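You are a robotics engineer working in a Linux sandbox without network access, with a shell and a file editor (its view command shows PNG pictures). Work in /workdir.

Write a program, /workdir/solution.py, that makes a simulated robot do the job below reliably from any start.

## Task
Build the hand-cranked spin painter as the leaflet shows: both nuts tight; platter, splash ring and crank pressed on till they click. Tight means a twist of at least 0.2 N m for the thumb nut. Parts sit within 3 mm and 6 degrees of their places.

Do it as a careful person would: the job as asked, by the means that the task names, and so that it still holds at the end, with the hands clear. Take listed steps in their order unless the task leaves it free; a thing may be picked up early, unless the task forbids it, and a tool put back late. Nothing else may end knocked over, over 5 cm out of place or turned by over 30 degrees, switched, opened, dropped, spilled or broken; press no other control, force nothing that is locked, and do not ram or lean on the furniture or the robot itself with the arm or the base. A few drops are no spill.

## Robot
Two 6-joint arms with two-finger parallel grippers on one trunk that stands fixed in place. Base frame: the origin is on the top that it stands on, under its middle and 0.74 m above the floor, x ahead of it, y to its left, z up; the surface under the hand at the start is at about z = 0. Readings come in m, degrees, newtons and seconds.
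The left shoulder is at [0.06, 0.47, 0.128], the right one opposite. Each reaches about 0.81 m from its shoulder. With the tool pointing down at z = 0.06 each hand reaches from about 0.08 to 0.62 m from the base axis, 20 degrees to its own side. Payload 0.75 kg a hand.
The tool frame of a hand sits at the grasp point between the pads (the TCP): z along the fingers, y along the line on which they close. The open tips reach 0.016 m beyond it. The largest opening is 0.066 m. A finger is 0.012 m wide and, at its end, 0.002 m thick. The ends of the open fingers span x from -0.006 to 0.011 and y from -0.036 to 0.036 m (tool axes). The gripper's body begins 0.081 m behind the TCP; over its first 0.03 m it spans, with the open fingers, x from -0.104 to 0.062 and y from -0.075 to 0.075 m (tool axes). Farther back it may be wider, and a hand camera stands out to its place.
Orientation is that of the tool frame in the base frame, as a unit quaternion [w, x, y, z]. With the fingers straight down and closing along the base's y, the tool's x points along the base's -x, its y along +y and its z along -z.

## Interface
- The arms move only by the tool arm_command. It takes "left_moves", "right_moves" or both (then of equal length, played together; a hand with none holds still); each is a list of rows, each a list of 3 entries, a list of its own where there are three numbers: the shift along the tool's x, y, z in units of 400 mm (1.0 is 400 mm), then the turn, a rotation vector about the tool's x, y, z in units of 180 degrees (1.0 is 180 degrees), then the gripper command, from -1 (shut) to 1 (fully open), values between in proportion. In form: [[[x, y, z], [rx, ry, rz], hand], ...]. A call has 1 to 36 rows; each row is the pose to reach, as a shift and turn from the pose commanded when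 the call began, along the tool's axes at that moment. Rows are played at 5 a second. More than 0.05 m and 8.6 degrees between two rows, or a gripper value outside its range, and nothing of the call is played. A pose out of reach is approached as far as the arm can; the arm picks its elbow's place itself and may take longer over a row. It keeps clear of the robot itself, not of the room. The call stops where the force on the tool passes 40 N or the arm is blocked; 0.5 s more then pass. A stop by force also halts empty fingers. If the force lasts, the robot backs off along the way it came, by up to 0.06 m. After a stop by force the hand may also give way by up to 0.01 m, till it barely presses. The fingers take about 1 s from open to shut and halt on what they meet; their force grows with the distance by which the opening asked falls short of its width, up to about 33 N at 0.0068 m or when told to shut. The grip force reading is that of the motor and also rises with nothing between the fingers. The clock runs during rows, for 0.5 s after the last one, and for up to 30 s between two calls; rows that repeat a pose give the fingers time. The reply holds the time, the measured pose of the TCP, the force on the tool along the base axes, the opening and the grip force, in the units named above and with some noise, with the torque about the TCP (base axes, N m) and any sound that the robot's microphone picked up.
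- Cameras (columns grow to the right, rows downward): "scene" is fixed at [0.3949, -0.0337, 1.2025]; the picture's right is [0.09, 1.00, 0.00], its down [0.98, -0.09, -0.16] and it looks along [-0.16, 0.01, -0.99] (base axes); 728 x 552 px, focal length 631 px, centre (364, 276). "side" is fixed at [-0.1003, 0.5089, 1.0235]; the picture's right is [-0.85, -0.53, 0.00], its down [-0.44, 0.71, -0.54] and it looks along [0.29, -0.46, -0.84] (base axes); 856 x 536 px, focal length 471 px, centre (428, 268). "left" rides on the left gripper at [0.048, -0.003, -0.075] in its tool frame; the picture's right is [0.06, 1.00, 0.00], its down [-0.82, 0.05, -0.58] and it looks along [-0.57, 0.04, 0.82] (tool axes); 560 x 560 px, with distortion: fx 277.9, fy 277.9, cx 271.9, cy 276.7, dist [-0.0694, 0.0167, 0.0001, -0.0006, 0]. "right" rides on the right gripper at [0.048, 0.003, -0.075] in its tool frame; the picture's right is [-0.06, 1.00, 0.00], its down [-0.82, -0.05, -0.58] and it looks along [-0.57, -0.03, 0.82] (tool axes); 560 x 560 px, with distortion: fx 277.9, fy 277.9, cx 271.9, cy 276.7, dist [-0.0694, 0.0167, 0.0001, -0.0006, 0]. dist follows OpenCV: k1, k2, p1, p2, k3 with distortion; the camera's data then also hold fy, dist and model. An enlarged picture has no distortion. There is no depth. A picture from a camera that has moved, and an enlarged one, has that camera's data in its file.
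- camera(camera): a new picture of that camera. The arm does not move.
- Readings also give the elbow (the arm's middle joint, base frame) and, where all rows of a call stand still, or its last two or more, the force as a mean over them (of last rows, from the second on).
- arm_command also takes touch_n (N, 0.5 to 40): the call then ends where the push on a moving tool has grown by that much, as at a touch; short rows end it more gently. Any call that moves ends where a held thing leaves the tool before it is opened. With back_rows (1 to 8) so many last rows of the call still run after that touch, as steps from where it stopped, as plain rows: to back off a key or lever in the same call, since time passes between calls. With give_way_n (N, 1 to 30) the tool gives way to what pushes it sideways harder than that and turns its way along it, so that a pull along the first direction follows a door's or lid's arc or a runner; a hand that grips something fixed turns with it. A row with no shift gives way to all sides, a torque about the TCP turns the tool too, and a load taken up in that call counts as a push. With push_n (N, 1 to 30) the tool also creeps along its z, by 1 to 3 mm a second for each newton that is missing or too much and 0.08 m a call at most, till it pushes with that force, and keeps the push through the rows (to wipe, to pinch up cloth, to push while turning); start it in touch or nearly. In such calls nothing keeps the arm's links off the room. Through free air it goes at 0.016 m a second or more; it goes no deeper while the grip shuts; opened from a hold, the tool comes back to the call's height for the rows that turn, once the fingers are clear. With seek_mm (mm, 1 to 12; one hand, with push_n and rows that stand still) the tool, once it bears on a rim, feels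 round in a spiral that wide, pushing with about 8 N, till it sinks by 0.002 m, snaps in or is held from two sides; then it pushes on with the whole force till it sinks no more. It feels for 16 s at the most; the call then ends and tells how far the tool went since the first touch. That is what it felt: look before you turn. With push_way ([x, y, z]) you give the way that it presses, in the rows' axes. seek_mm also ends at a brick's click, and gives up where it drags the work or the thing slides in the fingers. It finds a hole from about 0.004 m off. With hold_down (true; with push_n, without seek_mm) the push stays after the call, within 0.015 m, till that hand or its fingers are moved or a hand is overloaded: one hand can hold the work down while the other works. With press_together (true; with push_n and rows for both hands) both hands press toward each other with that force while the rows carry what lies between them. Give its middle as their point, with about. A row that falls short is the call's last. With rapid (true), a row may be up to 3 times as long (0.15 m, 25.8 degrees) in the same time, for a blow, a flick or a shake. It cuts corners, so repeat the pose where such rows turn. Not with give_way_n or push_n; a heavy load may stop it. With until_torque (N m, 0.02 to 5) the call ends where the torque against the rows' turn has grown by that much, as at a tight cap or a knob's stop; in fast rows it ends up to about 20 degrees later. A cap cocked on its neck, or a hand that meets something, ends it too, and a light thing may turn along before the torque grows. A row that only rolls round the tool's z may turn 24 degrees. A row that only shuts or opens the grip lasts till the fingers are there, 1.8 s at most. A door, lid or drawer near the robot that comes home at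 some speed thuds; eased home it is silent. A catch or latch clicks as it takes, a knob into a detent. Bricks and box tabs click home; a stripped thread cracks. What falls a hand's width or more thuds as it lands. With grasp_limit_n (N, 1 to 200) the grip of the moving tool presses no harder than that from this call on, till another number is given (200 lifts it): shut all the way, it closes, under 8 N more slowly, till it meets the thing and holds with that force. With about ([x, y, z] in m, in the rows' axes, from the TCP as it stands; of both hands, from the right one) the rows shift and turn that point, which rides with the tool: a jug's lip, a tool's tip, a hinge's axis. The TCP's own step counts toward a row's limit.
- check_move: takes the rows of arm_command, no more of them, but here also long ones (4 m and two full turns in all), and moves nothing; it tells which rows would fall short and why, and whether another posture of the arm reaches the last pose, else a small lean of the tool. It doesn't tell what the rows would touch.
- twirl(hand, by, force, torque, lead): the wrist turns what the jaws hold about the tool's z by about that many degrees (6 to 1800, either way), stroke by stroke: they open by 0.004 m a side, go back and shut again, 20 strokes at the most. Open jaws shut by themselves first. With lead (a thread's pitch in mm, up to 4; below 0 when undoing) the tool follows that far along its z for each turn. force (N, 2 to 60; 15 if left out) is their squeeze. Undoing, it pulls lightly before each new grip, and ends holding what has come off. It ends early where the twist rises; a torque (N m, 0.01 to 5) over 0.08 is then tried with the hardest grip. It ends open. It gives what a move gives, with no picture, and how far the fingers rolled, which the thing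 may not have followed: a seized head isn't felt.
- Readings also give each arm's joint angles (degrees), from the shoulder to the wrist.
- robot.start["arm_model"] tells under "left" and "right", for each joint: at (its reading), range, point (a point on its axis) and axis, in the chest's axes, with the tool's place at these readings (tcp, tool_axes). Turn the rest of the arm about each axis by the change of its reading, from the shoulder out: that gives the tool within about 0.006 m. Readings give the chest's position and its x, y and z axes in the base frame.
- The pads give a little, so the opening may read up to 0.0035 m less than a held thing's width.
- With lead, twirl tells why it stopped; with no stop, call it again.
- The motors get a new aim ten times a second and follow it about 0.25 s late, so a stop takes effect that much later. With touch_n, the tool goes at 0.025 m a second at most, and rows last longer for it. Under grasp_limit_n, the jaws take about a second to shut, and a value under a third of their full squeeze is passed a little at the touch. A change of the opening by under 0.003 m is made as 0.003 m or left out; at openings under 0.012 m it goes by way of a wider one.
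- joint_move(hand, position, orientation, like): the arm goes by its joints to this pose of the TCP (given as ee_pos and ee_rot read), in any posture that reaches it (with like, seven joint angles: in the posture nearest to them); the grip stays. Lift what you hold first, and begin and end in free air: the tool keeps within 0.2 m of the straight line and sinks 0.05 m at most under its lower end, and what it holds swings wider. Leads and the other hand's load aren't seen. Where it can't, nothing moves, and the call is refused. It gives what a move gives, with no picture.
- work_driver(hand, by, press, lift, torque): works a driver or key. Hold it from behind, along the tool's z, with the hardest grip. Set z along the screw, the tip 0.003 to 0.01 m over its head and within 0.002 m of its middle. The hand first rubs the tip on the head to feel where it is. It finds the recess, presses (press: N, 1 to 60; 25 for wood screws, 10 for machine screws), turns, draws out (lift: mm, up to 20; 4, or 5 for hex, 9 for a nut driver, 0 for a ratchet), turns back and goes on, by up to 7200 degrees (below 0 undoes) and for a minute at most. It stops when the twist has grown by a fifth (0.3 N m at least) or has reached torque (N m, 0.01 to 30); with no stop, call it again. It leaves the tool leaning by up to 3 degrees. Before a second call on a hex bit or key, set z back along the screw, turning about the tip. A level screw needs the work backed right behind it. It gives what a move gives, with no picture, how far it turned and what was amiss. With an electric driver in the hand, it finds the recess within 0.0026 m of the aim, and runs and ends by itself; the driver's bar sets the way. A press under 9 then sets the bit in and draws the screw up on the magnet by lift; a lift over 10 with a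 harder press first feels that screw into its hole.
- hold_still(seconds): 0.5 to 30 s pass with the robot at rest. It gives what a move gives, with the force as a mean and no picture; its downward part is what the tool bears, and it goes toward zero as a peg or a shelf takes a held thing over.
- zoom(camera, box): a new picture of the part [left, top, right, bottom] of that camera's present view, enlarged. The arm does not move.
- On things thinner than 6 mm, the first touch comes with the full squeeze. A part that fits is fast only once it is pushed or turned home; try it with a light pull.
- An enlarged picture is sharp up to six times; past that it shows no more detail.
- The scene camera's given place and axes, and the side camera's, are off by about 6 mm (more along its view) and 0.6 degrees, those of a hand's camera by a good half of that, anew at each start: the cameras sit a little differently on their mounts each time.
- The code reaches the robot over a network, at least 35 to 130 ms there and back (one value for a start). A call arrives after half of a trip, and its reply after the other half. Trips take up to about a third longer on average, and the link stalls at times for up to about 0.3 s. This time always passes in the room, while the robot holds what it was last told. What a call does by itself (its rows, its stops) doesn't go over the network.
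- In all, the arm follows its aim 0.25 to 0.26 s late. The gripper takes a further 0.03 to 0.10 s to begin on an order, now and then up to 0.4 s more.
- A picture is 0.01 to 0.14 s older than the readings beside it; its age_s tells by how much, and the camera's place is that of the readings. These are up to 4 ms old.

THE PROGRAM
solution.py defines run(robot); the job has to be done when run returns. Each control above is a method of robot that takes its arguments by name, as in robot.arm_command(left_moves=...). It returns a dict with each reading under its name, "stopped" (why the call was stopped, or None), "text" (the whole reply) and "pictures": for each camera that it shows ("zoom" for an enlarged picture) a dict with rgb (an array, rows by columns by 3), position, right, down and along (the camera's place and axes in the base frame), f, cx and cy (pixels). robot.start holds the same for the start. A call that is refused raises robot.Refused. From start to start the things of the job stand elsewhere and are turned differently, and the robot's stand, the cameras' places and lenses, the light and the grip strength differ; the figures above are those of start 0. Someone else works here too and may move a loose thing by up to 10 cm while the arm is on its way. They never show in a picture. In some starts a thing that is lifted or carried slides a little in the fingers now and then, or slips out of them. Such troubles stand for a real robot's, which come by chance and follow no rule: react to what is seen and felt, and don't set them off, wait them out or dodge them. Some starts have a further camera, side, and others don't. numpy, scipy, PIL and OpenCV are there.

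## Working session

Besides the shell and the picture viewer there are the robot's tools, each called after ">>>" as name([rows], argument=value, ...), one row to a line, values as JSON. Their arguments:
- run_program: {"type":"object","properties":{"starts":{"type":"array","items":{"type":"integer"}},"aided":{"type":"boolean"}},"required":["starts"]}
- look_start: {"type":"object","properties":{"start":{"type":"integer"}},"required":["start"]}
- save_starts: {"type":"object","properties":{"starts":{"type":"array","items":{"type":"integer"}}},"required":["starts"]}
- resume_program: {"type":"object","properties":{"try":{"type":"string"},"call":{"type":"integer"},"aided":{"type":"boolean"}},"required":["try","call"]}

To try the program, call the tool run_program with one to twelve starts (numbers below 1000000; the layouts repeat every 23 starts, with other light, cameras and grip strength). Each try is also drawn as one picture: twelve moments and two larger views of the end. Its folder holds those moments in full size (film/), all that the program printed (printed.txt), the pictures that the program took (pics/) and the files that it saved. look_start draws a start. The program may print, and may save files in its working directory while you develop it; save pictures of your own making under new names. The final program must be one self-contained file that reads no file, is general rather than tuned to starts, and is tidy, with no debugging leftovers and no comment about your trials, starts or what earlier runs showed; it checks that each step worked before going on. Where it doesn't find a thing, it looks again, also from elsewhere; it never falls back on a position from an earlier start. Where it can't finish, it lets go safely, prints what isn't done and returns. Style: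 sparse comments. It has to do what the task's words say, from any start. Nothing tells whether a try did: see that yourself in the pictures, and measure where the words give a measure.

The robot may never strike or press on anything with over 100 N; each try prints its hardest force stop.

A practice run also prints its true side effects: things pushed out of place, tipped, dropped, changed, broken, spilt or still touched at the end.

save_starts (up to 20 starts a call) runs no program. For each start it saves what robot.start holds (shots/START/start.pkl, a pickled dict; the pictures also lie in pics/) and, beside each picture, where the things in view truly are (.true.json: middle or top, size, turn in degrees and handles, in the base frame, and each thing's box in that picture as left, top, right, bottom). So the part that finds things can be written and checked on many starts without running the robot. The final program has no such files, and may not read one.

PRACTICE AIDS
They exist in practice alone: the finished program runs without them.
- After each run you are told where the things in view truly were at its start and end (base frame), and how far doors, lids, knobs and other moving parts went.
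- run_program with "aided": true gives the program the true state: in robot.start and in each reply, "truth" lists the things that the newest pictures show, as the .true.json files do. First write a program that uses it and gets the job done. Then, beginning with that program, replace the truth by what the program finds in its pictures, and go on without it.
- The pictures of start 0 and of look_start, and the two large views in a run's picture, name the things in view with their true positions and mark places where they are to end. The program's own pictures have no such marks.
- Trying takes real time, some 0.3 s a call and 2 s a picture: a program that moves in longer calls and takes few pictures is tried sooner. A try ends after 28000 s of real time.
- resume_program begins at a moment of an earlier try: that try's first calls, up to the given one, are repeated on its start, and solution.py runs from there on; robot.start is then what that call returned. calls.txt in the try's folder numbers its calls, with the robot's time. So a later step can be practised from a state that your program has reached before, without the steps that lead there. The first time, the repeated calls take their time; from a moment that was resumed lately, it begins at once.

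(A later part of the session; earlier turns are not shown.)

```bash
cd /workdir; cat src/f_find.py src/g_room.py
```

```text
# ---------------------------------------------------------------- finding parts

# Brightness, red over green and green over blue, as logarithms against the table: middle and tolerance.
PAINTS = {
    "table": ((-0.1, 0.0, 0.0), (0.7, 0.1, 0.12)),
    "white": ((0.1, -0.15, -0.26), (0.7, 0.13, 0.15)),
    "cream": ((0.1, -0.13, -0.22), (0.7, 0.13, 0.13)),
    "black": ((-1.1, -0.11, -0.2), (0.85, 0.14, 0.17)),
    "sheen": ((-0.6, -0.14, -0.25), (1.1, 0.14, 0.18)),
    "brown": ((-0.65, 0.05, -0.13), (0.55, 0.13, 0.13)),
    "brass": ((-0.2, 0.03, 0.5), (0.9, 0.3, 0.36)),
    "yellow": ((-0.25, 0.0, 0.95), (0.8, 0.22, 0.5)),
    "red": ((-0.55, 0.72, -0.25), (0.8, 0.35, 0.25)),
    "blue": ((-0.75, -0.47, -0.57), (0.9, 0.28, 0.28)),
    "pink": ((-0.2, 0.33, -0.42), (0.8, 0.27, 0.22)),
    "green": ((-0.5, -0.48, 0.15), (0.8, 0.25, 0.28)),
}
WORK_AREA = np.array([[-0.14, -0.76], [0.74, 0.62]])


def table_tone(picture):
    spots = np.mgrid[0:0.5:0.01, -0.5:0.5:0.01, 0:1].reshape(3, -1).T
    tones = sample(picture.tones, picture.project(spots[in_sight(picture, spots, picture.blinds)]))
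    return np.median(tones[(tones[:, 0] - tones[:, 2] > 0.15) & (tones[:, 1] > np.log(80))], 0)


def painted(picture, paint, points=None):
    """Where a picture has a paint's colour: at these points, or as a mask."""
    tones = picture.tones if points is None else sample(picture.tones, picture.project(points))
    middle, tolerance = np.float32(PAINTS[paint])
    mix = np.float32([[1 / 3, 1, 0], [1 / 3, -1, 1], [1 / 3, 0, -1]])
    return ((((tones - picture.table) @ mix - middle) / tolerance) ** 2).sum(-1) < 1


def colour_share(kind, T, picture, others=()):
    points = np.concatenate([apply(T @ solid.at, solid.core) for solid in kind.coloured])
    seen = in_sight(picture, points, [*others, *picture.blinds])
    return max(painted(picture, paint, points[seen]).mean() for paint in kind.paints) if seen.sum() > 3 else 0.0


def blobs(picture, paint):
    mask = cv2.morphologyEx(painted(picture, paint).astype(np.uint8), cv2.MORPH_OPEN, np.ones((2, 2), np.uint8))
    contours, nesting = cv2.findContours(mask, cv2.RETR_CCOMP, cv2.CHAIN_APPROX_SIMPLE)
    return [cv2.convexHull(c).astype(np.float32) for k, c in enumerate(contours)
            if nesting[0, k, 3] < 0 and cv2.contourArea(c) > 30]


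def centroid(polygon):
    m = cv2.moments(polygon)
    return np.array([m["m10"], m["m01"]]) / max(m["m00"], 1e-9)


def guesses(kind, blob, picture):
    """Poses in which a part would look about like this patch of colour."""
    area, middle = cv2.contourArea(blob), centroid(blob)
    found = []
    for rest in kind.rests:
        points = apply(rest, kind.coloured_hull)
        height = points[:, 2].mean()
        spot = picture.ground(middle, height)[0] * (1, 1, 0)
        if np.any(spot[:2] < WORK_AREA[0]) or np.any(spot[:2] > WORK_AREA[1]):
            continue
        span = kind.period if upright(rest) else 2 * np.pi
        trials = []
        for yaw in np.arange(0, span, 7.5 * DEG) if span > np.pi / 4 else [0.0]:
            T = shift(*spot) @ turn(2, yaw) @ shift(*-points.mean(0)[:2])
            shape = cv2.convexHull(picture.project(apply(T, points)).astype(np.float32))
            own, off = cv2.contourArea(shape), middle - centroid(shape)
            if not 0.15 < area / (own + 1) < 4:
                break
            both = cv2.intersectConvexConvex(shape + np.float32(off), blob)[0]
            T[:2, 3] += (spot - picture.ground(middle - off, height)[0])[:2]
            trials.append((both / (own + area - both), T @ rest))
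        found += [trial for k, trial in enumerate(trials)
                  if trial[0] >= max(0.45, trials[k - 1][0], trials[(k + 1) % len(trials)][0])]
    found.sort(key=lambda trial: -trial[0])
    return [T for share, T in found[:6] if share > found[0][0] - 0.15]


def upright(T):
    return T[2, 2] > 0.97


def judge(kind, T, picture, reach, others=()):
    """Fits a resting part near a pose. Returns the pose and a score from 0 to 1."""
    swing = min(kind.period / 2 if upright(T) else 1, 10 * DEG + 6 * DEG * (kind.radius < 0.1))
    T, edges = match(kind.solids, T, picture, [reach, reach, 0, 0, 0, swing], others=others)
    return T, edges * min(1.0, colour_share(kind, T, picture, others) / 0.7)


def sightings(picture, kinds):
    patches = {paint: blobs(picture, paint) for paint in {paint for kind in kinds for paint in kind.paints}}
    for kind in kinds:
        for blob in itertools.chain(*map(patches.get, kind.paints)):
            for guess in guesses(kind, blob, picture):
                whole = in_sight(picture, apply(guess, kind.coloured_hull), picture.blinds).mean()
                sharp = 2 * kind.radius * picture.f / norm(guess[:3, 3] - picture.eye)
                if whole > 0.7 and sharp > 13:
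                    T, score = judge(kind, guess, picture, 4 * MM + 0.12 * kind.radius)
                    if score > 0.3:
                        yield kind, T, score * min(1.0, sharp / 30)


def alike(kind, a, b):
    turned = wrap(yaw_of(a) - yaw_of(b), kind.period) if kind.period > np.pi / 4 else 0
    return norm(a[:3, 3] - b[:3, 3]) < 7 * MM and a[:3, 2] @ b[:3, 2] > 0.9 and abs(turned) < 20 * DEG


def ranked(seen):
    """The sightings, best first, each scored together with those that agree with it."""
    scored = []
    for kind, T, score in seen:
        support = sorted((s for other, U, s in seen if other is kind and alike(kind, T, U)), reverse=True)
        scored.append((kind, T, score + 0.25 * sum(support[1:4])))
    return sorted(scored, key=lambda sighting: -sighting[2])


def find_leaflet(pictures):
    """The foot of the leaflet: the pose that has paper on its sheet and bare table round its foot."""
    sheet = apply(turn(1, 30 * DEG), np.mgrid[0:1, -0.2:0.201:0.05, 0.01:0.2:0.06].reshape(3, -1).T)
    bare = np.r_[np.mgrid[-0.012:0, -0.2:0.201:0.04, 0:1].reshape(3, -1).T,
                 np.mgrid[-0.02:0.03:0.01, -0.222:0.23:0.444, 0:1].reshape(3, -1).T]
    places = np.mgrid[0.38:0.66:0.008, -0.32:0.25:0.008, 0:1].reshape(3, -1).T
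    best = (-np.inf, None)
    masks = [[painted(picture, paint).astype(np.float32) for paint in ("table", "white")] for picture in pictures]
    for yaw in np.arange(-12, 13, 3) * DEG:
        score = np.zeros(len(places))
        for picture, (table, white) in zip(pictures, masks):
            for points, mask in ((sheet, white - 2 * table), (bare, table - 2 * white)):
                uv = picture.project(places[:, None] + apply(turn(2, yaw), points))
                score += (sample(mask, uv) * picture.inside(uv)).mean(1)
        if score.max() > best[0]:
            best = score.max(), flat(*places[score.argmax()], yaw)
    foot = best[1]
    for picture in pictures[:1]:
        foot = match(LEAFLET, foot, picture, [0.02, 0.05, 0, 0, 0, 4 * DEG])[0]
    return foot


# ---------------------------------------------------------------- room and routes

class Part:
    def __init__(self, kind, T, score=1.0):
        self.kind, self.T, self.score, self.fitted = kind, T, score, False

    @property
    def solids(self):
        return placed(self.kind.solids, self.T)

    @property
    def footprint(self):
        return footprint(apply(self.T, self.kind.hull))


def footprint(points):
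    return cv2.convexHull((points[:, :2] / MM).astype(np.float32))


def overlap(a, b):
    return cv2.intersectConvexConvex(a, b)[0] / min(cv2.contourArea(a), cv2.contourArea(b))


class Room:
    """What stands on the table, and ways for an arm to get past it."""

    SHEET = np.mgrid[0:1, -0.21:0.211:0.015, 0:0.31:0.015].reshape(3, -1).T
    TENT = np.r_[apply(turn(1, 30 * DEG), SHEET), apply(shift(0.305) @ turn(1, -30 * DEG), SHEET)]
    CRUISE = 0.085

    def __init__(self, arms):
        self.parts, self.leaflet, self.spread = [], None, [0.0]
        self.barred, self.shunned = [], []
        feet = [shift(*arm.shoulder[:2]) for arm in arms]
        self.feet = [[Round(50, 0, 70)], *([Round(118, 0, 15).moved(T)] for T in feet)]
        pole = Round(28, 0, 450).moved(shift(z=0.08) @ turn(1, -20 * DEG))
        self.body = hull([*sum(self.feet, []), pole, *(Round(70, 15, 110).moved(T) for T in feet)])
        self.dice = np.random.default_rng(0)

    def solids(self, *skip):
        return [solid for part in self.parts if part not in skip for solid in part.solids]

    def taken(self):
        """Footprints of the robot and the leaflet."""
        return [footprint(hull(foot)) for foot in self.feet] + [footprint(apply(self.leaflet, self.TENT))]

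    def rise(self, part, T):
        """How far over a pose a part has to be to be clear of what stands in or under it."""
        points = hull(self.solids(part))
        inside = box(*np.array([part.kind.hull.min(0) - UP, part.kind.hull.max(0) + UP]) / MM).moved(T).distance(points) < 0
        return HOVER + max(0.0, points[inside, 2].max(initial=0) - T[2, 3]) * upright(T)

    def obstacles(self, *skip):
        """Points, each with the distance to keep from it."""
        groups = [(self.body, 5 * MM)] + [(apply(part.T, part.kind.hull), 0) for part in self.parts if part not in skip]
        if self.leaflet is not None:
            groups.append((apply(self.leaflet, self.TENT), 14 * MM))
        return np.concatenate([np.c_[points, np.full(len(points), pad)] for points, pad in groups])

    def clearance(self, arm, q, width, obstacles, load=()):
        """The least room, up to 3 cm, round arm, hand and load; the table is not counted."""
        shoulder, elbow, _, tool = arm.stand() @ np.array(arm.chain(q + arm.bias(q)))
        hand = placed([*HAND, *fingers(width), *load], tool)
        near = obstacles[norm(obstacles[:, :3] - tool[:3, 3]) < 0.26]
        high = obstacles[obstacles[:, 2] > 0.15]
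        gaps = [(solid.distance(near[:, :3]) - near[:, 3]).min(initial=0.03) for solid in hand]
        gaps.append((FOREARM.moved(elbow).distance(high[:, :3]) - high[:, 3]).min(initial=0.03))
        # Walls may stand close beyond the shoulder, the outermost part and the leaflet.
        side, corners = np.sign(arm.shoulder[1]), hull(hand[:len(HAND)])
        outermost = max(side * arm.shoulder[1] - 0.02, *(side * y for y in self.spread))
        walls = [outermost + 0.11 - (side * corners[:, 1]).max(),
                 max(0.112, outermost + 0.13 - side * arm.shoulder[1])
                 - (side * (apply(shoulder, UPPER_ARM.hull) - arm.shoulder)[:, 1]).max()]
        if self.leaflet is not None:
            walls.append(self.leaflet[0, 3] + 0.25 - corners[:, 0].max())
        return min(*gaps, max(min(walls), 4 * min(walls)), corners[:, 2].min() - 0.01)

    @staticmethod
    def via(arm, q, height, radius):
        """Joints for the tool raised to a height and, as asked or as needed, drawn in towards the shoulder."""
        T = arm.tool(q)
        T[2, 3] = max(T[2, 3], height)
        out = (T[:3, 3] - arm.shoulder) * (1, 1, 0)
        pulls = (norm(out) - radius if radius else 0) + np.arange(0, 0.3, 0.01)
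        options = arm.joints(np.array([shift(*-pull * unit(out)) for pull in pulls]) @ T)
        return options[np.isfinite(options[:, 0]).argmax()]

    def route(self, arm, goal, width, load=()):
        """Waypoints from where the arm is to some joints: up, across at cruising height and down, or round about."""
        obstacles, ends = self.obstacles(), np.array([arm.q, goal])
        tools, hand = arm.tool(ends), hull([*fingers(width), *load])
        at_ends = np.array([self.clearance(arm, q, width, obstacles, load) for q in ends])
        lows = np.array([apply(T, hand)[:, 2].min() for T in tools])

        def spare(q):
            T = arm.tool(q)
            away = T[:3, 3] - tools[:, :3, 3]
            over = apply(T, hand)[:, 2].min() - min(self.CRUISE, *(lows + 2 * (norm(away[:, :2]) - 0.025).clip(0)))
            wanted = min(18 * MM, *(at_ends - 2 * MM + 0.15 * norm(away)))
            return over + 8 * MM if over < -8 * MM else self.clearance(arm, q, width, obstacles, load) - wanted

        heights = self.CRUISE + (tools[:, 2, 3] - lows).max() + np.array([0, 0.035, 0.07, 0.11, 0.16])
        usual = [self.via(arm, q, *way) for q in ends for way in itertools.product(heights, (None, 0.45, 0.33))]
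        for count, allowance in ((0, 0), (60, 0), (200, -4 * MM)):
            others = ends + self.dice.normal(size=(count, 2, 6)) * (9, 10, 13, 0, 12, 30) * DEG
            stops = [q for q in [*usual, *others.reshape(-1, 6)] if arm.allows(q) and spare(q) >= allowance]
            way = shortest_way(arm, np.array([*ends, *stops]), lambda q: spare(q) >= allowance)
            if way is not None:
                return way
        raise Failed("there is no clear way for the arm")


def shortest_way(arm, stops, free):
    """The shortest chain of stops from the first to the second along which all joints are free, or None."""
    tips = arm.tool(stops)[:, :3, 3]
    lengths = norm(tips - tips[:, None]) + 0.08 * abs(stops - stops[:, None]).max(-1) + 0.02
    clear = functools.cache(lambda a, b: all(map(free, arm.rows([stops[b]], stops[a], 0.02))))
    for _ in range(300):
        before, chain = dijkstra(lengths, indices=0, return_predecessors=True)[1], [1]
        if before[1] < 0:
            return None
        while chain[0]:
            chain.insert(0, before[chain[0]])
        legs = [sorted(leg) for leg in zip(chain, chain[1:])]
        a, b = next((leg for leg in legs if not clear(*leg)), (0, 0))
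        if a == b:
            return list(stops[chain[1:]])
        lengths[a, b] = lengths[b, a] = 0
    return None


Stance = collections.namedtuple("Stance", "cost tool hover")
Plan = collections.namedtuple("Plan", "cost part goal seat arm grip pick place")
HOVER = 0.022


def stances(arm, T, period, G, rise, lean):
    """The ways to have the tool at G on a part at T, cheapest first, with the joints that hover over each."""
    tools = T @ turn(2, np.arange(0, 2 * np.pi - 1e-3, period or 15 * DEG)) @ G
    q, hover = arm.joints(tools), arm.joints(shift(z=rise) @ tools)
    leans = np.arccos(np.clip(-tools[:, 2, 2], -1, 1))
    costs = (leans / (15 * DEG)) ** 2 + ((50 - hover[:, 2] / DEG).clip(0) / 14) ** 2 + (q[:, 5] / (130 * DEG)) ** 4
    usable = np.isfinite(costs) & (hover[:, 2] > 22 * DEG) & (leans < lean) & (abs(tools[:, 2, 1]) < 0.13)
    return sorted((Stance(*s) for s in zip(costs[usable], tools[usable], hover[usable])), key=lambda s: s.cost)


def best_stance(room, arm, options, width, obstacles, bound):
    best = Stance(bound, None, None)
    for stance in options:
        if stance.cost >= best.cost:
            break
        gap = min(room.clearance(arm, q, width, obstacles) for q in (arm.joints(stance.tool), stance.hover))
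        cost = stance.cost + (max(0.0, 10 * MM - gap) / (5 * MM)) ** 2
        if gap > 1.5 * MM and cost < best.cost and hull(placed(fingers(width)[::2], stance.tool))[:, 2].min() > -2.5 * MM:
            best = stance._replace(cost=cost)
    return best if best.tool is not None else None


def pick_rise(kind, T, G):
    """How far over its grip the hand waits and looks."""
    return HOVER + max(0.0, apply(T, kind.hull)[:, 2].max() - (T @ G @ PINCH)[2, 3])


def plan_carry(room, arms, part, start, goal, seat=None, bound=40.0):
    """The cheapest arm, grip and stances for carrying a part to its seat or to another pose, or None."""
    kind, obstacles, choices, best = part.kind, room.obstacles(part), [], None
    period, lean = (seat.period, seat.lean) if seat else (kind.period, 62 * DEG)
    rise = room.rise(part, goal) if seat else HOVER
    for arm, grip in itertools.product(arms, GRIPS[kind][:1] if seat else GRIPS[kind]):
        for G in grip.tools():
            picks = [s for s in stances(arm, start, kind.period, G, pick_rise(kind, start, G), 62 * DEG)
                     if not any(norm(difference(s.tool, T) * (10, 10, 10, 1, 1, 1)) < 0.3 for T in room.barred)]
            places = stances(arm, goal, period, G, rise, lean) if picks else None
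            if places:
                choices.append((picks[0].cost + places[0].cost, arm, grip, picks, places))
    for least, arm, grip, picks, places in sorted(choices, key=lambda choice: choice[0]):
        if least >= bound:
            break
        pick = best_stance(room, arm, picks, grip.opening, obstacles, bound - places[0].cost)
        place = pick and best_stance(room, arm, places, grip.opening, obstacles, bound - pick.cost)
        if place:
            bound = pick.cost + place.cost
            best = Plan(bound, part, goal, seat, arm, grip, pick, place)
    return best


def free_spots(room, arms, part):
    """Some places on the table with room for a part, in easy reach of one arm or of both."""
    spots = np.mgrid[0.08:room.leaflet[0, 3]:0.015, -0.33:0.331:0.015].reshape(2, -1).T
    outlines = room.taken() + [other.footprint for other in room.parts if other is not part]
    gaps = np.array([min(-cv2.pointPolygonTest(outline, tuple(spot / MM), True) for outline in outlines)
                     for spot in spots]) * MM - part.kind.radius
    spots, crowded = spots[gaps > 0.015], ((0.05 - gaps[gaps > 0.015]).clip(0) / 0.02) ** 2
    reach = np.array([((norm(spots - arm.shoulder[:2]) - 0.38) / 0.1) ** 2 for arm in arms])
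    chosen = []
    for costs in (*reach, reach.sum(0)):
        few = []
        for spot in spots[np.argsort(costs + crowded)]:
            if len(few) < 3 and all(norm(spot - other) > 0.06 for other in few + room.shunned):
                few.append(spot)
        chosen += few
    return chosen


def plan_relay(room, arms, part, goal, seat, bound):
    """A first carry to a free spot, from which a second one gets the part to its seat; or None."""
    best = None
    yaws = np.arange(0, 360, 45) * DEG if part.kind.period > np.pi else [yaw_of(goal)]
    for spot, yaw in itertools.product(free_spots(room, arms, part), yaws):
        T = flat(*spot, 0.0, yaw)
        second = plan_carry(room, arms, part, T, goal, seat, bound)
        first = second and plan_carry(room, arms, part, part.T, T, None, bound - second.cost)
        if first:
            best = first._replace(cost=first.cost + second.cost)
            bound = best.cost - 0.5
    return best
```

```bash
cd /workdir; cat src/h_survey.py src/i_hands.py
```

```text
# ---------------------------------------------------------------- surveying the table

class Survey:
    """Calibrates the arms and keeps track of where the parts are."""

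    # Hand poses for the left arm: place, yaw, pitch and roll. The right arm mirrors them.
    HIGH_VIEWS = [(0.30, 0.30, 0.18, 30, 0, 0), (0.30, 0.28, 0.17, 120, -10, 0), (0.22, 0.12, 0.2, 40, -20, 0)]
    LOW_VIEWS = [(0.19, 0.17, 0.14, 150, 0, 15), (0.16, 0.07, 0.14, 60, 20, 0), (0.18, 0.0, 0.135, 0, -10, -12),
                 (0.28, 0.02, 0.14, 100, 0, 0), (0.32, 0.25, 0.14, -50, 5, 10)]

    def __init__(self, robot):
        self.robot = robot
        self.arms = {side: Arm(robot, side) for side in ("left", "right")}
        self.fixed = {camera: Picture(data, camera) for camera, data in robot.start["pictures"].items()
                      if camera not in self.arms}
        self.calibration = Calibration(self.arms, self.fixed)
        self.room = Room(self.arms.values())
        self.tones, self.active = {}, None

    def go(self, arm, goal, width=None, load=()):
        if not reachable(goal):
            raise Failed("a pose is out of reach")
        if self.active not in (None, arm):
            self.park()
        self.active = arm
        grip = None if width is None else arm.opening(width)
        reply = arm.travel(self.room.route(arm, goal, max(arm.width, width or 0), load), grip)
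        if reply["stopped"] or norm(arm.tool()[:3, 3] - arm.tool(goal)[:3, 3]) > 0.025:
            raise Failed("the arm did not get where it was sent")

    @staticmethod
    def parked(arm):
        return arm.joints(tool_pose((0.36, 0.88 * arm.shoulder[1], 0.24), 0))

    def park(self):
        if self.active:
            self.go(self.active, self.parked(self.active), Arm.OPEN)
            self.active = None

    def fixed_view(self, camera, box=None):
        if box is None:
            data = self.robot.camera(camera=camera)["pictures"][camera]
        else:
            data = self.robot.zoom(camera=camera, box=[int(b) for b in box])["pictures"]["zoom"]
        picture = Picture(data, camera)
        picture.T, picture.table = self.calibration.pose(picture), self.tones.get(camera)
        picture.masks = placed([solid for arm in self.arms.values() for solid in arm.solids()], inv(picture.T))
        return picture

    def overview(self):
        """Whole and enlarged views of the work area from the fixed cameras."""
        pictures = [self.fixed_view(camera) for camera in self.fixed]
        area = np.mgrid[-0.05:0.66:0.03, -0.62:0.56:0.03, 0:1].reshape(3, -1).T
        for whole in list(pictures):
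            uv = whole.project(area)
            uv = uv[whole.inside(uv)]
            low, size = uv.min(0), np.ptp(uv, axis=0)
            count = 3 if whole.source == "scene" else 2
            for corner in itertools.product(np.linspace(0, 1 - 1.2 / count, count), repeat=2):
                tile = low + size * corner, low + size * np.add(corner, 1.2 / count)
                if np.all((uv > tile[0]) & (uv < tile[1]), 1).mean() > 0.04:
                    pictures.append(self.fixed_view(whole.source, np.concatenate(tile)))
        return pictures

    def hand_view(self, arm, target=None, radius=0.0):
        """A picture from the hand's camera, enlarged to this radius round a target."""
        box = None
        if target is not None:
            whole = arm.lens
            whole.T = arm.camera()
            half = np.clip(whole.f * radius / norm(target - whole.eye), whole.size[0] / 12, whole.size[0] / 2)
            middle = np.clip(whole.project(target), half, whole.size - half)
            box = *(middle - half), *(middle + half)
        picture = arm.look(box)
        picture.table = self.tones.get(arm.side)
        return picture

    def tour(self, arm, views):
        side, pictures = np.sign(arm.shoulder[1]), []
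        for x, y, z, yaw, pitch, roll in views:
            T = tool_pose((x, side * y, z), -side * yaw * DEG, pitch * DEG) @ turn(0, side * roll * DEG)
            q = arm.joints(T)
            if reachable(q) and self.room.clearance(arm, q, Arm.OPEN, self.room.obstacles()) > 0.02:
                with contextlib.suppress(Failed):
                    self.go(arm, q, Arm.OPEN)
                    arm.play([arm.aim])
                    pictures.append(self.hand_view(arm))
        return pictures

    def calibrate(self, pictures):
        for picture in pictures:
            self.calibration.add(picture)
        agreed = self.calibration.solve()
        for picture in pictures:
            picture.T = self.calibration.pose(picture)
        return agreed

    def set_tones(self, pictures):
        for source in {picture.source for picture in pictures} - set(self.tones):
            self.tones[source] = np.median([table_tone(picture) for picture in pictures if picture.source == source
                                            and picture.f < 1.2 * min(p.f for p in pictures if p.source == source)], 0)
        for picture in pictures:
            picture.table = self.tones[picture.source]

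    def prepare(self):
        for arm in self.arms.values():
            arm.travel([self.parked(arm)], 1.0)
        pictures = self.overview()
        self.set_tones(pictures)
        self.calibrate(pictures)
        self.room.leaflet = find_leaflet(pictures[:len(self.fixed)])
        for arm, views in itertools.product(self.arms.values(), (self.HIGH_VIEWS, self.LOW_VIEWS)):
            toured = self.tour(arm, views)
            agreed = self.calibrate(toured)
            pictures += toured
        self.park()
        if min(agreed.values()) < 4:
            raise Failed("the arms could not be calibrated")
        for picture in pictures:
            picture.T = self.calibration.pose(picture)
        self.set_tones(pictures)
        self.take_stock(pictures, [*KIT, WASHER_REST, BRIDGE_REST])
        self.search(KIT)

    def take_stock(self, pictures, kinds):
        """Adds the parts that these pictures show; where two claim one spot, the larger and surer one stays."""
        seen = [Part(*s) for s in ranked([s for picture in pictures for s in sightings(picture, kinds)]) if s[2] > 0.42]
        claims = sorted(self.room.parts + seen, key=lambda part: (not part.fitted, -part.score * part.kind.radius ** 0.2))
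        rests = [part.footprint for part in claims if part.kind is WASHER_REST]
        taken, kept = self.room.taken(), []
        for part in claims:
            outline = part.footprint
            if not part.fitted:
                if any(overlap(outline, other) > 0.6 for other in taken) or any(
                        {part.kind, other.kind} not in STACKS and overlap(outline, theirs) > 0.3 for other, theirs in kept):
                    continue
                if part.kind is WASHER and part.T[2, 3] > 0.01 and not any(overlap(outline, rest) > 0.5 for rest in rests):
                    continue
            kept.append((part, outline))
        self.room.parts = [part for part, _ in kept]
        self.room.spread += [part.T[1, 3] for part in self.room.parts if part.score > 0.75]

    def outlooks(self):
        """Pictures of the table from ever more places."""
        self.park()
        yield self.overview()
        for arm in self.arms.values():
            yield self.tour(arm, [(0.3, 0.16, 0.24, 0, 0, 0)]) + self.overview()
        for arm, bearing in itertools.product(self.arms.values(), range(-25, 110, 32)):
            ahead = np.array([np.cos(bearing * DEG), -np.sin(bearing * DEG)])
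            yield self.tour(arm, [(*(abs(arm.shoulder[:2]) + out * ahead), 0.2, bearing, pitch, 0)
                                  for out, pitch in ((0.28, -35), (0.44, -10))])

    def search(self, wanted):
        """Looks until so many parts of each kind are known with some certainty."""
        def missing():
            return [kind for kind, count in wanted.items()
                    if sum(part.kind is kind and part.score > 0.75 for part in self.room.parts) < count]

        outlooks = self.outlooks()
        while missing() and (pictures := next(outlooks, None)) is not None:
            self.take_stock(pictures, [*missing(), WASHER_REST])


# ---------------------------------------------------------------- handling parts

def equivalent(kind, goal, T):
    """The pose nearest to T in which a part looks as it does at the goal."""
    D = inv(goal) @ T
    angle = np.arctan2(D[1, 0] - D[0, 1], D[0, 0] + D[1, 1])
    return goal @ turn(2, angle - wrap(angle, kind.period) if kind.period else angle)


class Handling(Survey):
    """Takes parts, carries them and lets them go."""

    def __init__(self, robot):
        super().__init__(robot)
        self.held = self.hold = self.grip = self.pinch = None

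    @property
    def carried(self):
        """The pose of the part in the hand."""
        return self.active.tool() @ self.hold

    def close_up(self, kind, T, margin):
        points = apply(T, kind.hull)
        middle = (points.min(0) + points.max(0)) / 2
        return self.hand_view(self.active, middle, norm(points - middle).max() + margin)

    def inspect(self, part):
        """Measures a loose part from close by; one that isn't there is forgotten."""
        kind, others = part.kind, self.room.solids(part)
        picture = self.close_up(kind, part.T, 12 * MM)
        T, score = judge(kind, part.T, picture, 8 * MM, others)
        dbg('inspect', kind.name, pose(T), '%.2f' % score)
        if score < 0.4:
            self.room.parts.remove(part)
            raise Failed(f"the {kind.name} was not where it had been seen")
        part.T, part.score = equivalent(kind, T, part.T), max(part.score, 1.0)

    def approach(self, point, at, within=0.6 * MM):
        """Lowers a frame on the tool to a point in ever shorter steps, and again if it arrives off to one side."""
        arm = self.active
        for attempt in range(3):
            if attempt:
                arm.move_by(12 * MM * UP)
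            for _ in range(14):
                height = (arm.tool() @ at)[2, 3] - point[2]
                if height < 0.8 * MM:
                    break
                arm.glide(point + max(0.0, height - np.clip(0.4 * height, 2.2 * MM, 20 * MM)) * UP, at)
                dbg('   approach', ((arm.tool() @ at)[:3, 3] - point) / MM, arm.force)
            if norm((arm.tool() @ at)[:2, 3] - point[:2]) < within:
                break

    def lower(self, point, step, force=4.0):
        """Lowers the held part to a point, or until it bears on something. Returns how far short it stayed."""
        arm, free = self.active, np.clip(self.active.force[2], -1, 2)
        for _ in range(int(abs(self.carried[2, 3] - point[2]) / step) + 5):
            height = self.carried[2, 3] - point[2]
            if height < 0.6 * MM or arm.force[2] > free + force:
                break
            arm.glide(point + max(0.0, height - step) * UP, self.hold)
            dbg('   lower', (self.carried[:3, 3] - point) / MM, arm.force)
        return self.carried[2, 3] - point[2]

    def take(self, plan):
        arm, part = plan.arm, plan.part
        kind, G = part.kind, inv(part.T) @ plan.pick.tool
        rise = pick_rise(kind, part.T, G)
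        self.go(arm, plan.pick.hover, plan.grip.opening)
        self.inspect(part)
        if norm(difference(part.T @ G, arm.tool())[3:]) > 2 * DEG:
            self.go(arm, arm.joints(shift(z=rise) @ part.T @ G))
        pinch = (part.T @ G @ PINCH)[:3, 3]
        self.approach(pinch, PINCH, 1.5 * MM)
        arm.play([arm.aim] * 3, -1.0, grasp_limit_n=plan.grip.force)
        dbg('grasp width', arm.width, plan.grip.width, arm.reply[arm.side + '_grasp_force'])
        self.room.parts.remove(part)
        self.held, self.grip, self.hold = part, plan.grip, inv(arm.tool()) @ part.T
        self.pinch = (G @ PINCH)[:3, 3]
        self.hold[1, 3] -= apply(self.hold, self.pinch)[1]
        arm.move_by(max(rise, self.room.rise(part, part.T)) * UP)
        self.feel()

    def feel(self):
        """Measures how the part lies in the fingers."""
        arm, kind = self.active, self.held.kind
        if not -4.5 * MM < arm.width - self.grip.width < 3 * MM:
            raise Failed(f"the {kind.name} is not in the fingers")
        picture = self.close_up(kind, self.carried, 6 * MM)
        tool = arm.tool(picture.joints)
        spin = 3 * DEG * (kind.period > 0)
        pivot = tool @ self.hold @ shift(*self.pinch)
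        T, score = match(kind.solids, tool @ self.hold, picture, [2 * MM, 2 * MM, 2 * MM, 3 * DEG, 3 * DEG, spin], pivot)
        dbg('feel', kind.name, six(difference(inv(tool) @ T, self.hold)), '%.2f' % score, 'width', arm.width)
        self.hold = inv(tool) @ T

    def carry(self, goal, tool, rise, within=1.2 * DEG):
        """Brings the held part over a pose, with the tool about as planned. Returns that pose."""
        arm, kind = self.active, self.held.kind
        for k in range(4):
            goal = equivalent(kind, goal, tool @ self.hold)
            off = difference(shift(z=rise) @ goal, self.carried)
            dbg('   carry', six(off))
            if k and norm(off[3:]) < within:
                break
            self.go(arm, arm.joints(shift(z=rise) @ goal @ inv(self.hold)), load=placed(kind.solids, self.hold))
            self.feel()
        return goal

    def release(self, T, rise):
        arm, part = self.active, self.held
        arm.play([arm.aim] * 2, arm.opening(self.grip.opening))
        part.T, self.held = T, None
        self.room.parts.append(part)
        arm.move_by(rise * UP)

    def set_down(self, plan):
        goal = self.carry(plan.goal, plan.place.tool, HOVER, 2 * DEG)
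        self.approach(goal[:3, 3] + 3 * MM * UP, self.hold, 3 * MM)
        self.lower(goal[:3, 3] - MM * UP, 2.5 * MM, 2.5)
        here = self.carried
        goal[:2, 3] = here[:2, 3]
        self.release(goal, pick_rise(self.held.kind, goal, inv(self.hold)))
```

```bash
cd /workdir; cat src/j_build.py; cat dev/lib.py dev/u1.py dev/tune.py dev/vf.py dev/lg.py
```

```text
# ---------------------------------------------------------------- building

class Workshop(Handling):
    def __init__(self, robot):
        super().__init__(robot)
        self.fitted = {}

    def part(self, kind):
        return max((part for part in self.room.parts if part.kind is kind), key=lambda part: (part.fitted, part.score))

    def shift_work(self, D):
        for part in self.room.parts:
            if part.fitted:
                part.T = D @ part.T

    def goal(self, seat):
        base, host = self.part(BASE), self.part(seat.host)
        T = base.T @ seat.at
        if seat.host not in (BASE, BRIDGE):
            T[:2, 3] = host.T[:2, 3]
        if seat.host is BRIDGE:
            T[:2, 3] = (host.T @ seat.at)[:2, 3]
        if seat.kind is CANVAS:
            T[:3, :3] = host.T[:3, :3]
        if seat.kind in MESHES:
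            other = self.part(MESHES[seat.kind])
            phase = wrap(yaw_of(other.T) - yaw_of(base.T), other.kind.period) / other.kind.period
            T = T @ turn(2, np.pi + (0.5 - phase) * seat.kind.period)
        return T

    def track(self, seat):
        """Measures where the work stands now, for it slides easily."""
        base, work = self.part(BASE), [part for part in self.room.parts if part.fitted]
        solids = placed([solid for part in work for solid in part.solids], inv(base.T))
        picture, fits = self.hand_view(self.active), []
        for reach, swing in ((6 * MM, 1.5 * DEG), (25 * MM, 6 * DEG)):
            fits.append(match(solids, base.T, picture, [reach, reach, 0, 0, 0, swing], self.goal(seat), self.room.solids(*work)))
            if fits[-1][1] > 0.55:
                break
        T, score = max(fits, key=lambda fit: fit[1])
        self.shift_work(T @ inv(base.T))

    def sight(self, seat):
        """Measures the pin or rim that takes this seat's part."""
        arm, base, host = self.active, self.part(BASE), self.part(seat.host)
        self.track(seat)
        if seat.kind is BRIDGE:
            return
        mouth = self.goal(seat)[:3, 3] + seat.depth * UP
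        pegs = [solid for solid in host.kind.solids[seat.host in (BASE, BRIDGE):] if norm((host.T @ solid.at)[:2, 3] - mouth[:2]) < 3 * MM]
        picture = self.hand_view(arm, mouth, 20 * MM + (host.kind.radius if seat.host in (PLATTER, TUB) else 0))
        swing = min(host.kind.period / 2, 4 * DEG) if seat.host not in (BASE, BRIDGE) else 0
        T, score = match(pegs, host.T, picture, [2.5 * MM, 2.5 * MM, 0, 0, 0, swing], others=self.room.solids(host))
        if host is base:
            self.shift_work(T @ inv(base.T))
        else:
            host.T = T
        if seat.kind in MESHES:
            other = self.part(MESHES[seat.kind])
            other.T = match(other.kind.solids, other.T, self.close_up(other.kind, other.T, 5 * MM),
                            [1 * MM, 1 * MM, 0, 0, 0, other.kind.period / 2], others=self.room.solids(other))[0]

    def wiggle(self, radius):
        """Moves the held part round a small circle, rocking it about its axis."""
        arm, kind, middle = self.active, self.held.kind, shift(*self.carried[:3, 3])
        sway = (kind.period > 0 and kind is not NUT) / kind.radius
        steps = [(x, y, 0, 0, 0, (x + y) * sway * 0.7) for x, y in [*circle(radius, 8), (0, 0)]]
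        q = arm.joints(np.array([nudge(middle, step) @ arm.tool() for step in steps]))
        arm.play(arm.aim + q - q[-1])

    def sink(self, point, step):
        """Lowers the held part to a point, wiggling it where it catches. Returns how far short it stayed."""
        short = self.lower(point, step)
        for radius in (1.5 * MM, 2.5 * MM, 3.5 * MM):
            if short < 2 * MM:
                break
            self.wiggle(radius)
            dbg('wiggled', six(difference(self.carried, shift(*point))), self.active.force)
            short = self.lower(point, step)
        return short

    def insert(self, seat, goal):
        mouth = goal[:3, 3] + seat.depth * UP
        self.approach(mouth + 2 * MM * UP, self.hold)
        if seat.kind in PRESSED:
            short = self.lower(goal[:3, 3], 2.5 * MM)
            dbg('entered', short / MM, six(difference(self.carried, goal)))
            return self.press(goal @ inv(self.hold), self.hold)
        short = self.sink(mouth - min(5 * MM, seat.depth) * UP, 2.5 * MM)
        dbg('entered', short / MM, six(difference(self.carried, goal)))
        if seat.kind is NUT:
            short = self.lower(goal[:3, 3] + 2 * MM * UP, 2 * MM)
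            dbg('lowered', short / MM, six(difference(self.carried, goal)))
            return self.screw(goal)
        short = self.sink(goal[:3, 3] + (MM - min(0, self.grip.place[2] - 2 * MM)) * UP, 8 * MM)
        dbg('lowered', short / MM, six(difference(self.carried, goal)))

    def regrip(self, nut, force):
        """Opens, turns the hand back as far as it goes and takes the nut by its flats again."""
        arm, hub = self.active, shift(z=PINCH[2, 3])
        arm.play([arm.aim], arm.opening(self.grip.opening))
        arm.anchor()
        arm.roll(-140 * DEG, 22 * DEG)
        nut, score = match(NUT.solids, nut, self.close_up(NUT, nut, 6 * MM), [3 * MM, 3 * MM, 2 * MM, 0, 0, 15 * DEG])
        dbg('nut', pose(nut), '%.2f' % score, 'hub', (arm.tool() @ hub)[:3, 3] / MM, arm.twist, 'J6', arm.q[5] / DEG)
        arm.roll(arm.aim[5] + wrap(yaw_of(arm.tool()) - yaw_of(nut), NUT.period), 22 * DEG)
        for _ in range(2):
            if norm(((arm.tool() @ hub)[:3, 3] - nut[:3, 3] - 3 * MM * UP) * (1, 1, 0.25)) > 0.6 * MM:
                arm.glide(nut[:3, 3] + 3 * MM * UP, hub)
        arm.play([arm.aim] * 3, -1.0, grasp_limit_n=force)
        dbg('  gripped', (arm.tool() @ hub)[:3, 3] / MM, arm.width, arm.twist, arm.force)
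        return nut

    def screw(self, goal):
        arm, nut = self.active, self.carried
        nut = flat(*nut[:3, 3], yaw_of(nut))
        arm.play([arm.aim] * 2, -1.0, grasp_limit_n=8)
        for k in range(14):
            start = arm.q[5]
            reply = arm.roll(155 * DEG, 12 * DEG, until_torque=0.12)
            dbg('stroke', k, (arm.q[5] - start) / DEG, arm.twist, arm.force, arm.width)
            nut = shift(z=-1.25 * MM * (arm.q[5] - start) / 2 / np.pi) @ nut
            if reply['stopped']:
                nut = self.regrip(nut, 200)
                start = arm.q[5]
                for _ in range(20):
                    arm.roll(arm.aim[5] + 1.5 * DEG, 22 * DEG)
                    dbg('   tighten', (arm.q[5] - start) / DEG, (arm.aim[5] - arm.q[5]) / DEG, arm.twist)
                    if arm.twist > 0.4:
                        arm.roll(arm.q[5], 22 * DEG)
                        return
            nut = self.regrip(nut, 8)

    def press(self, tool, at):
        arm = self.active
        for force in (6, 10, 14, 18, 22, 26, 30, 34, 37):
            T = arm.tool()
            q = arm.joints(frame(tool[:3, :3], (T @ at)[:3, 3] - tool[:3, :3] @ at[:3, 3]))
            reply = arm.play(np.linspace(arm.aim, arm.bear(q, at, -force * UP), 4)[1:])
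            dbg('   press', force, six(difference(arm.tool() @ at, tool @ at)), arm.force, [k for k in reply if not k.startswith(('left', 'right', 'chest'))])
            if reply['stopped'] or 'click' in reply['text']:
                break
        arm.play(np.linspace(arm.aim, arm.lead(arm.q, 0), 5)[1:])
        dbg('   relieved', six(difference(arm.tool() @ at, tool @ at)), arm.force)

    def check(self, seat, part):
        kind = part.kind
        self.track(seat)
        part.T = equivalent(kind, self.goal(seat), part.T)
        picture = self.close_up(kind, part.T, 10 * MM)
        tilt = 3 * DEG * (kind.radius > 0.035)
        T, score = match(kind.solids, part.T, picture, [1 * MM, 1 * MM, 6 * MM, tilt, tilt, min(kind.period / 2, 4 * DEG)], others=self.room.solids(part))
        dbg('check', kind.name, six(difference(T, part.T)), '%.2f' % score)
        part.T = flat(*T[:2, 3], part.T[2, 3], yaw_of(T))
        part.fitted = True

    def plan(self, seat):
        """The next carry: straight to the seat, or by way of a free spot where that spares an awkward reach."""
        room, arms, goal = self.room, self.arms.values(), self.goal(seat)
        loose = sorted((part for part in room.parts if part.kind is seat.kind and not part.fitted), key=lambda part: -part.score)
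        loose = loose[:KIT[seat.kind] - sum(part.fitted for part in room.parts if part.kind is seat.kind)]
        plans = [plan for part in loose if (plan := plan_carry(room, arms, part, part.T, goal, seat))]
        best = min(plans, key=lambda plan: plan.cost, default=None)
        bound = best.cost - (25 if seat.kind in (WASHER, BRIDGE) else 4) if best else 60
        if bound > 0:
            best = next(filter(None, (plan_relay(room, arms, part, goal, seat, bound) for part in loose)), best)
        if best is None:
            raise Failed(f"no hand can bring the {seat.kind.name}")
        return best

    def fit(self, seat):
        for k in range(3):
            t = time.time()
            plan = self.plan(seat)
            part = plan.part
            dbg('plan', seat.kind.name, pose(part.T), 'direct' if plan.seat else 'relay ' + pose(plan.goal), plan.arm.side, '%.1f %.1f %.1f' % (plan.cost, plan.pick.cost, plan.place.cost), (plan.arm.joints(plan.pick.tool) / DEG).round(), (plan.arm.joints(plan.place.tool) / DEG).round(), round(time.time() - t, 1))
            if plan.seat:
                break
            self.take(plan)
            self.set_down(plan)
        self.go(plan.arm, plan.place.hover, plan.grip.opening)
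        self.sight(seat)
        self.take(plan)
        rise = self.room.rise(part, self.goal(seat))
        goal = self.carry(self.goal(seat), plan.place.tool, rise)
        self.insert(seat, goal)
        self.release(goal, rise)
        self.check(seat, part)
import sys, glob, json, pickle, os
from PIL import Image
for _f in sorted(glob.glob('/workdir/src/*.py')): exec(compile(open(_f).read(), _f, 'exec'))
np.set_printoptions(precision=2, suppress=True, linewidth=220)
def loadpic(f, source=None):
    d = json.load(open(f[:-4] + '.json')); d['rgb'] = np.array(Image.open(f).convert('RGB')); return d
class FakeRobot:
    def __init__(s, run):
        s.start, s.log = pickle.load(open(run + '/log.pkl', 'rb'))
        s.start['pictures'] = {f.split('_')[-1][:-4]: loadpic(f) for f in glob.glob(run + '/pics/000_*.png')}
def picfiles(run):
    return [f for f in sorted(glob.glob(run + '/pics/*.png'), key=lambda f: int(f.split('/')[-1].split('_')[0])) if not f.split('/')[-1].startswith('000_')]
from mont import mont
def unpack(d):
    p = Picture.__new__(Picture); p.__dict__.update(d); return p
def loadviews(run):
    out, arms = pickle.load(open(run + '/views.pkl', 'rb'))
    return [(n, unpack(d)) for n, d in out], arms
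def replay(run, n=None):
    """pictures of a run, in order, with joints"""
    rb = FakeRobot(run); arms = {s: Arm(rb, s) for s in ('left', 'right')}; fs = iter(picfiles(run)); out = []; last = rb.start
    for i, (name, kw, r) in enumerate(rb.log):
        if name in ('camera', 'zoom'):
            p = Picture(loadpic(next(fs)), kw['camera']); p.call = i + 1
            if p.source in arms:
                a = arms[p.source]; p.joints = a.solve(p.given @ inv(a.mount)); p.masks = placed(fingers(last[p.source + '_grip_width']), inv(a.mount))
            out.append(p)
            if n and len(out) >= n: break
        else: last = r
    return rb, arms, out
def overlay(p,solids,others=(),scale=1,col=(0,255,255),im=None):
    if im is None: im=cv2.resize(p.rgb,None,fx=scale,fy=scale,interpolation=cv2.INTER_CUBIC)
    pts,_=outline(list(solids),p,others)
    for u in p.project(pts): cv2.circle(im,tuple(np.round(((u+.5)*scale-.5)*16).astype(int)),13,col,-1,cv2.LINE_AA,4)
    return im
KINDS=[*KIT,WASHER_REST,BRIDGE_REST]
dbg=print
KN={k.name:k for k in KINDS}; KN['spinner base']=BASE
def truth_pose(t):
    return flat(t['centre'][0],t['centre'][1],t['foot_top_z'][0],t['yaw']*DEG)
def loadpics(run):
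    out=[]
    for d in pickle.load(open(run+'/pics.pkl','rb')):
        p=unpack(d); p.masks=getattr(p,'masks',[]); out.append(p)
    return out
def crop(p,at,r,size=200):
    uv=p.project(np.array(at)); h=p.f*r/norm(np.array(at)-p.eye); s=size/(2*h)
    return cv2.warpAffine(p.rgb,np.float32([[s,0,size/2-s*uv[0]],[0,s,size/2-s*uv[1]]]),(size,size),flags=cv2.INTER_CUBIC)
def label(im,t):
    im=im.copy(); cv2.putText(im,t,(2,12),0,0.42,(0,0,0),3); cv2.putText(im,t,(2,12),0,0.42,(255,255,0),1); return im
def show(run,kind,T,r=None):
    ims=[]
    for k,p in enumerate(loadpics(run)):
        if in_sight(p,T[None,:3,3].copy(),[])[0]:
            U,sc=judge(kind,T,p,0.008); pts=np.concatenate([apply(U@s.at,s.core) for s in kind.coloured])
            t=np.median(sample(p.tones,p.project(pts)),0)-p.table
            ims.append(label(crop(p,T[:3,3],r or kind.radius*1.8),'%d %.2f %.2f|%.1f %.2f %.2f'%(k,sc,colour_share(kind,U,p),t.mean(),t[0]-t[1],t[1]-t[2])))
    return ims
exec(open('/workdir/dev/devwrap.py').read().split('_pic_init')[0]); dbg=print
def picfile(run, call):
    return None
def loadfits(run):
    run='/workdir/runs/'+run
    fits=loads(open(run+'/fits.pkl','rb').read()); files=picfiles(run)
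    npic=max(f['picture'].no for f in fits)
    log=pickle.load(open(run+'/log.pkl','rb'))[1]; total=sum(n in('camera','zoom') for n,_,_ in log)
    for f in fits:
        p=f['picture']
        if p.rgb is None:
            p.file=files[len(files)-total+p.no-1]; p.rgb=np.array(Image.open(p.file).convert('RGB')); p.__dict__.pop('tones',None)
    return fits
def viewfits(run, ids, out='v/f.png', cols=3, size=500, plain=False):
    fits=loadfits(run); ims=[]
    for i in ids:
        f=fits[i]; p=f['picture']; sc=size/p.rgb.shape[1]
        im=cv2.resize(p.rgb,None,fx=sc,fy=sc,interpolation=cv2.INTER_AREA if sc<1 else cv2.INTER_CUBIC)
        if not plain: im=overlay(p,placed(f['solids'],f['out'][0]),f['others'],sc,im=im)
        ims.append(label(im,'%d %s %.2f'%(i,f['by'][0],f['out'][1])))
    mont(ims,'/workdir/'+out,min(cols,len(ims)))
def loadck(run, tag):
    return loads(open(sorted(glob.glob(f'/workdir/runs/{run}/ck_{tag}_*.pkl'))[0],'rb').read())
def plot(series, title='', xr=(-1,1), yr=(-2,2), size=(380,300)):
    im=np.full((size[1],size[0],3),255,np.uint8); X=lambda x:int((x-xr[0])/(xr[1]-xr[0])*size[0]); Y=lambda y:int((yr[1]-y)/(yr[1]-yr[0])*size[1])
    for k in np.linspace(0,1,5):
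        x=xr[0]+k*(xr[1]-xr[0]); y=yr[0]+k*(yr[1]-yr[0]); cv2.line(im,(X(x),0),(X(x),size[1]),(200,)*3); cv2.line(im,(0,Y(y)),(size[0],Y(y)),(200,)*3)
    for (xs,ys),col in zip(series,((255,0,0),(0,0,255),(0,160,0),(200,130,0),(0,0,0),(200,0,200))):
        for x,y in zip(xs,ys): cv2.circle(im,(X(np.clip(x,*xr)),Y(np.clip(y,*yr))),2,col,-1)
    cv2.putText(im,f'{title} x{xr} y{yr}',(3,12),0,0.4,(0,0,0)); return im
from tune import *
A=loadfits('025_start1'); B=loadfits('025_start5')
def pick(kind,by=('judge','feel','check','regrip'),least=0.25):
    return [f for f in A+B if len(f['solids'])==len(kind.solids) and abs(getattr(f['solids'][0],'radius',0)-getattr(kind.solids[0],'radius',0))<3e-4 and f['by'][0] in by and f['out'][1]>least]
w=sys.argv[1]
if w=='platter':
    tune(lambda r,lo,hi,b,sh,t,top:[Round(r,lo,hi).showing((polygon(r,20),lo),(polygon(r,20),hi)),Block((-b,-b,hi),(b,b,sh)).showing((polygon(b,4,45),hi),(polygon(b,4,45),sh),(polygon(t,4,45),top))],[39.5,12,16,17,24,15,26],[A[i] for i in (141,142,143,145)]+[B[-1]])
if w=='ring':
    tune(lambda R,lo,hi,n,r,il,top:[Round(R,0,hi,bore=r).showing((circle(R),lo),(circle(R),hi),(circle(r),il)),Round(n,hi,top,bore=r).showing((circle(n),top),(circle(r),top))],[66.1,0,9,49.4,46.2,6,22],[A[i] for i in (155,156,157,159)],steps=(1.6,0.8,0.4,0.2,0.1))
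if w=='nut':
    fs=[f for f in A+B if f['by'][0] in('judge','feel','check') and f['solids'][0] is not None and abs(getattr(f['solids'][0],'radius',0)-0.013)<2e-4 and len(f['solids'])==2 and f['out'][1]>0.45]; print(len(fs))
    tune(lambda r,lo,hi,b:[Round(r,lo,hi).showing((polygon(r,12,15),lo),(polygon(r,12,15),hi),(circle(b),hi))],[13,2.8,13.2,4.3],fs[::2])
if w=='canvas':
    tune(lambda a,h:[Block((-a,-a,0),(a,a,h))],[24.9,17.5],[A[i] for i in (148,149,150,152)])
if w=='crank':
    tune(lambda r,h,b,L,w,t,hr,H,bv,x:[Round(r,0,h,bore=b),Block((10,-w,0),(L,w,t)),Round(hr,t,H,bevel=bv,x=x)],[12,14,4.15,46.3,6.8,6.3,8,33,1.5,38],[A[160]])
import sys; sys.path.insert(0,'/workdir/dev')
from lib import *
def tune(make, p0, fits, steps=(0.8,0.4,0.2,0.1), rounds=2):
    Ts=[f['out'][0] for f in fits]
    def score(p, keep=False):
        sol=make(*p); tot=[]
        for i,f in enumerate(fits):
            pv=f['pivot'] if f['pivot'] is not None else shift(*Ts[i][:3,3]); sp=np.array(f['spread'],float)
            T,_=refine(sol,Ts[i],[f['picture']],pv,sp,f['others'],windows=(4,3,2))
            pts,nr=outline(placed(sol,T),f['picture'],f['others']); g,c=nearest_edges(f['picture'],f['picture'].project(pts),nr,3)
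            tot.append((c*np.exp(-(g/1.2)**2)).mean())
            if keep: Ts[i]=T
        return np.mean(tot),tot
    p=list(p0); best=score(p,True)[0]; print('start',p,round(best,3))
    for st in steps:
        for _ in range(rounds):
            for k in range(len(p)):
                for sg in (1,-1):
                    q=list(p); q[k]=round(q[k]+sg*st,2)
                    try: s=score(q)[0]
                    except Exception: continue
                    if s>best+1e-3: best,p=s,q; score(p,True); break
    print('end',p,round(best,3),np.array(score(p)[1])); return p
import sys; sys.path.insert(0,'/workdir/dev')
from lib import *
a=sys.argv[1:]
viewfits(a[0],[int(x) for x in a[1].split(',')],cols=int(a[2]) if len(a)>2 else 3,size=int(a[3]) if len(a)>3 else 500,plain=len(a)>4)
import sys,pickle,numpy as np
np.set_printoptions(precision=2, suppress=True, linewidth=220)
run,a,b=sys.argv[1],int(sys.argv[2]),int(sys.argv[3]); off=int(sys.argv[4]) if len(sys.argv)>4 else 0
st,log=pickle.load(open(f'/workdir/runs/{run}/log.pkl','rb'))
for i,(n,kw,r) in enumerate(log):
    k=i+1+off
    if a<=k<=b and n not in('zoom','camera','check_move'):
        side=kw.get('hand') or ('left' if 'left_moves' in kw else 'right'); mv=kw.get(side+'_moves')
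        print(k,n[:5],side[0],len(mv) if mv else '', np.array(mv[-1][0])*400 if mv else '', 'pos',np.array(r[side+'_ee_pos'])*1e3,'q',np.delete(r[side+'_joint angles'],2),'F',r[side+'_force'],'w %.1f'%(r[side+'_grip_width']*1e3), r['stopped'] or '')
```

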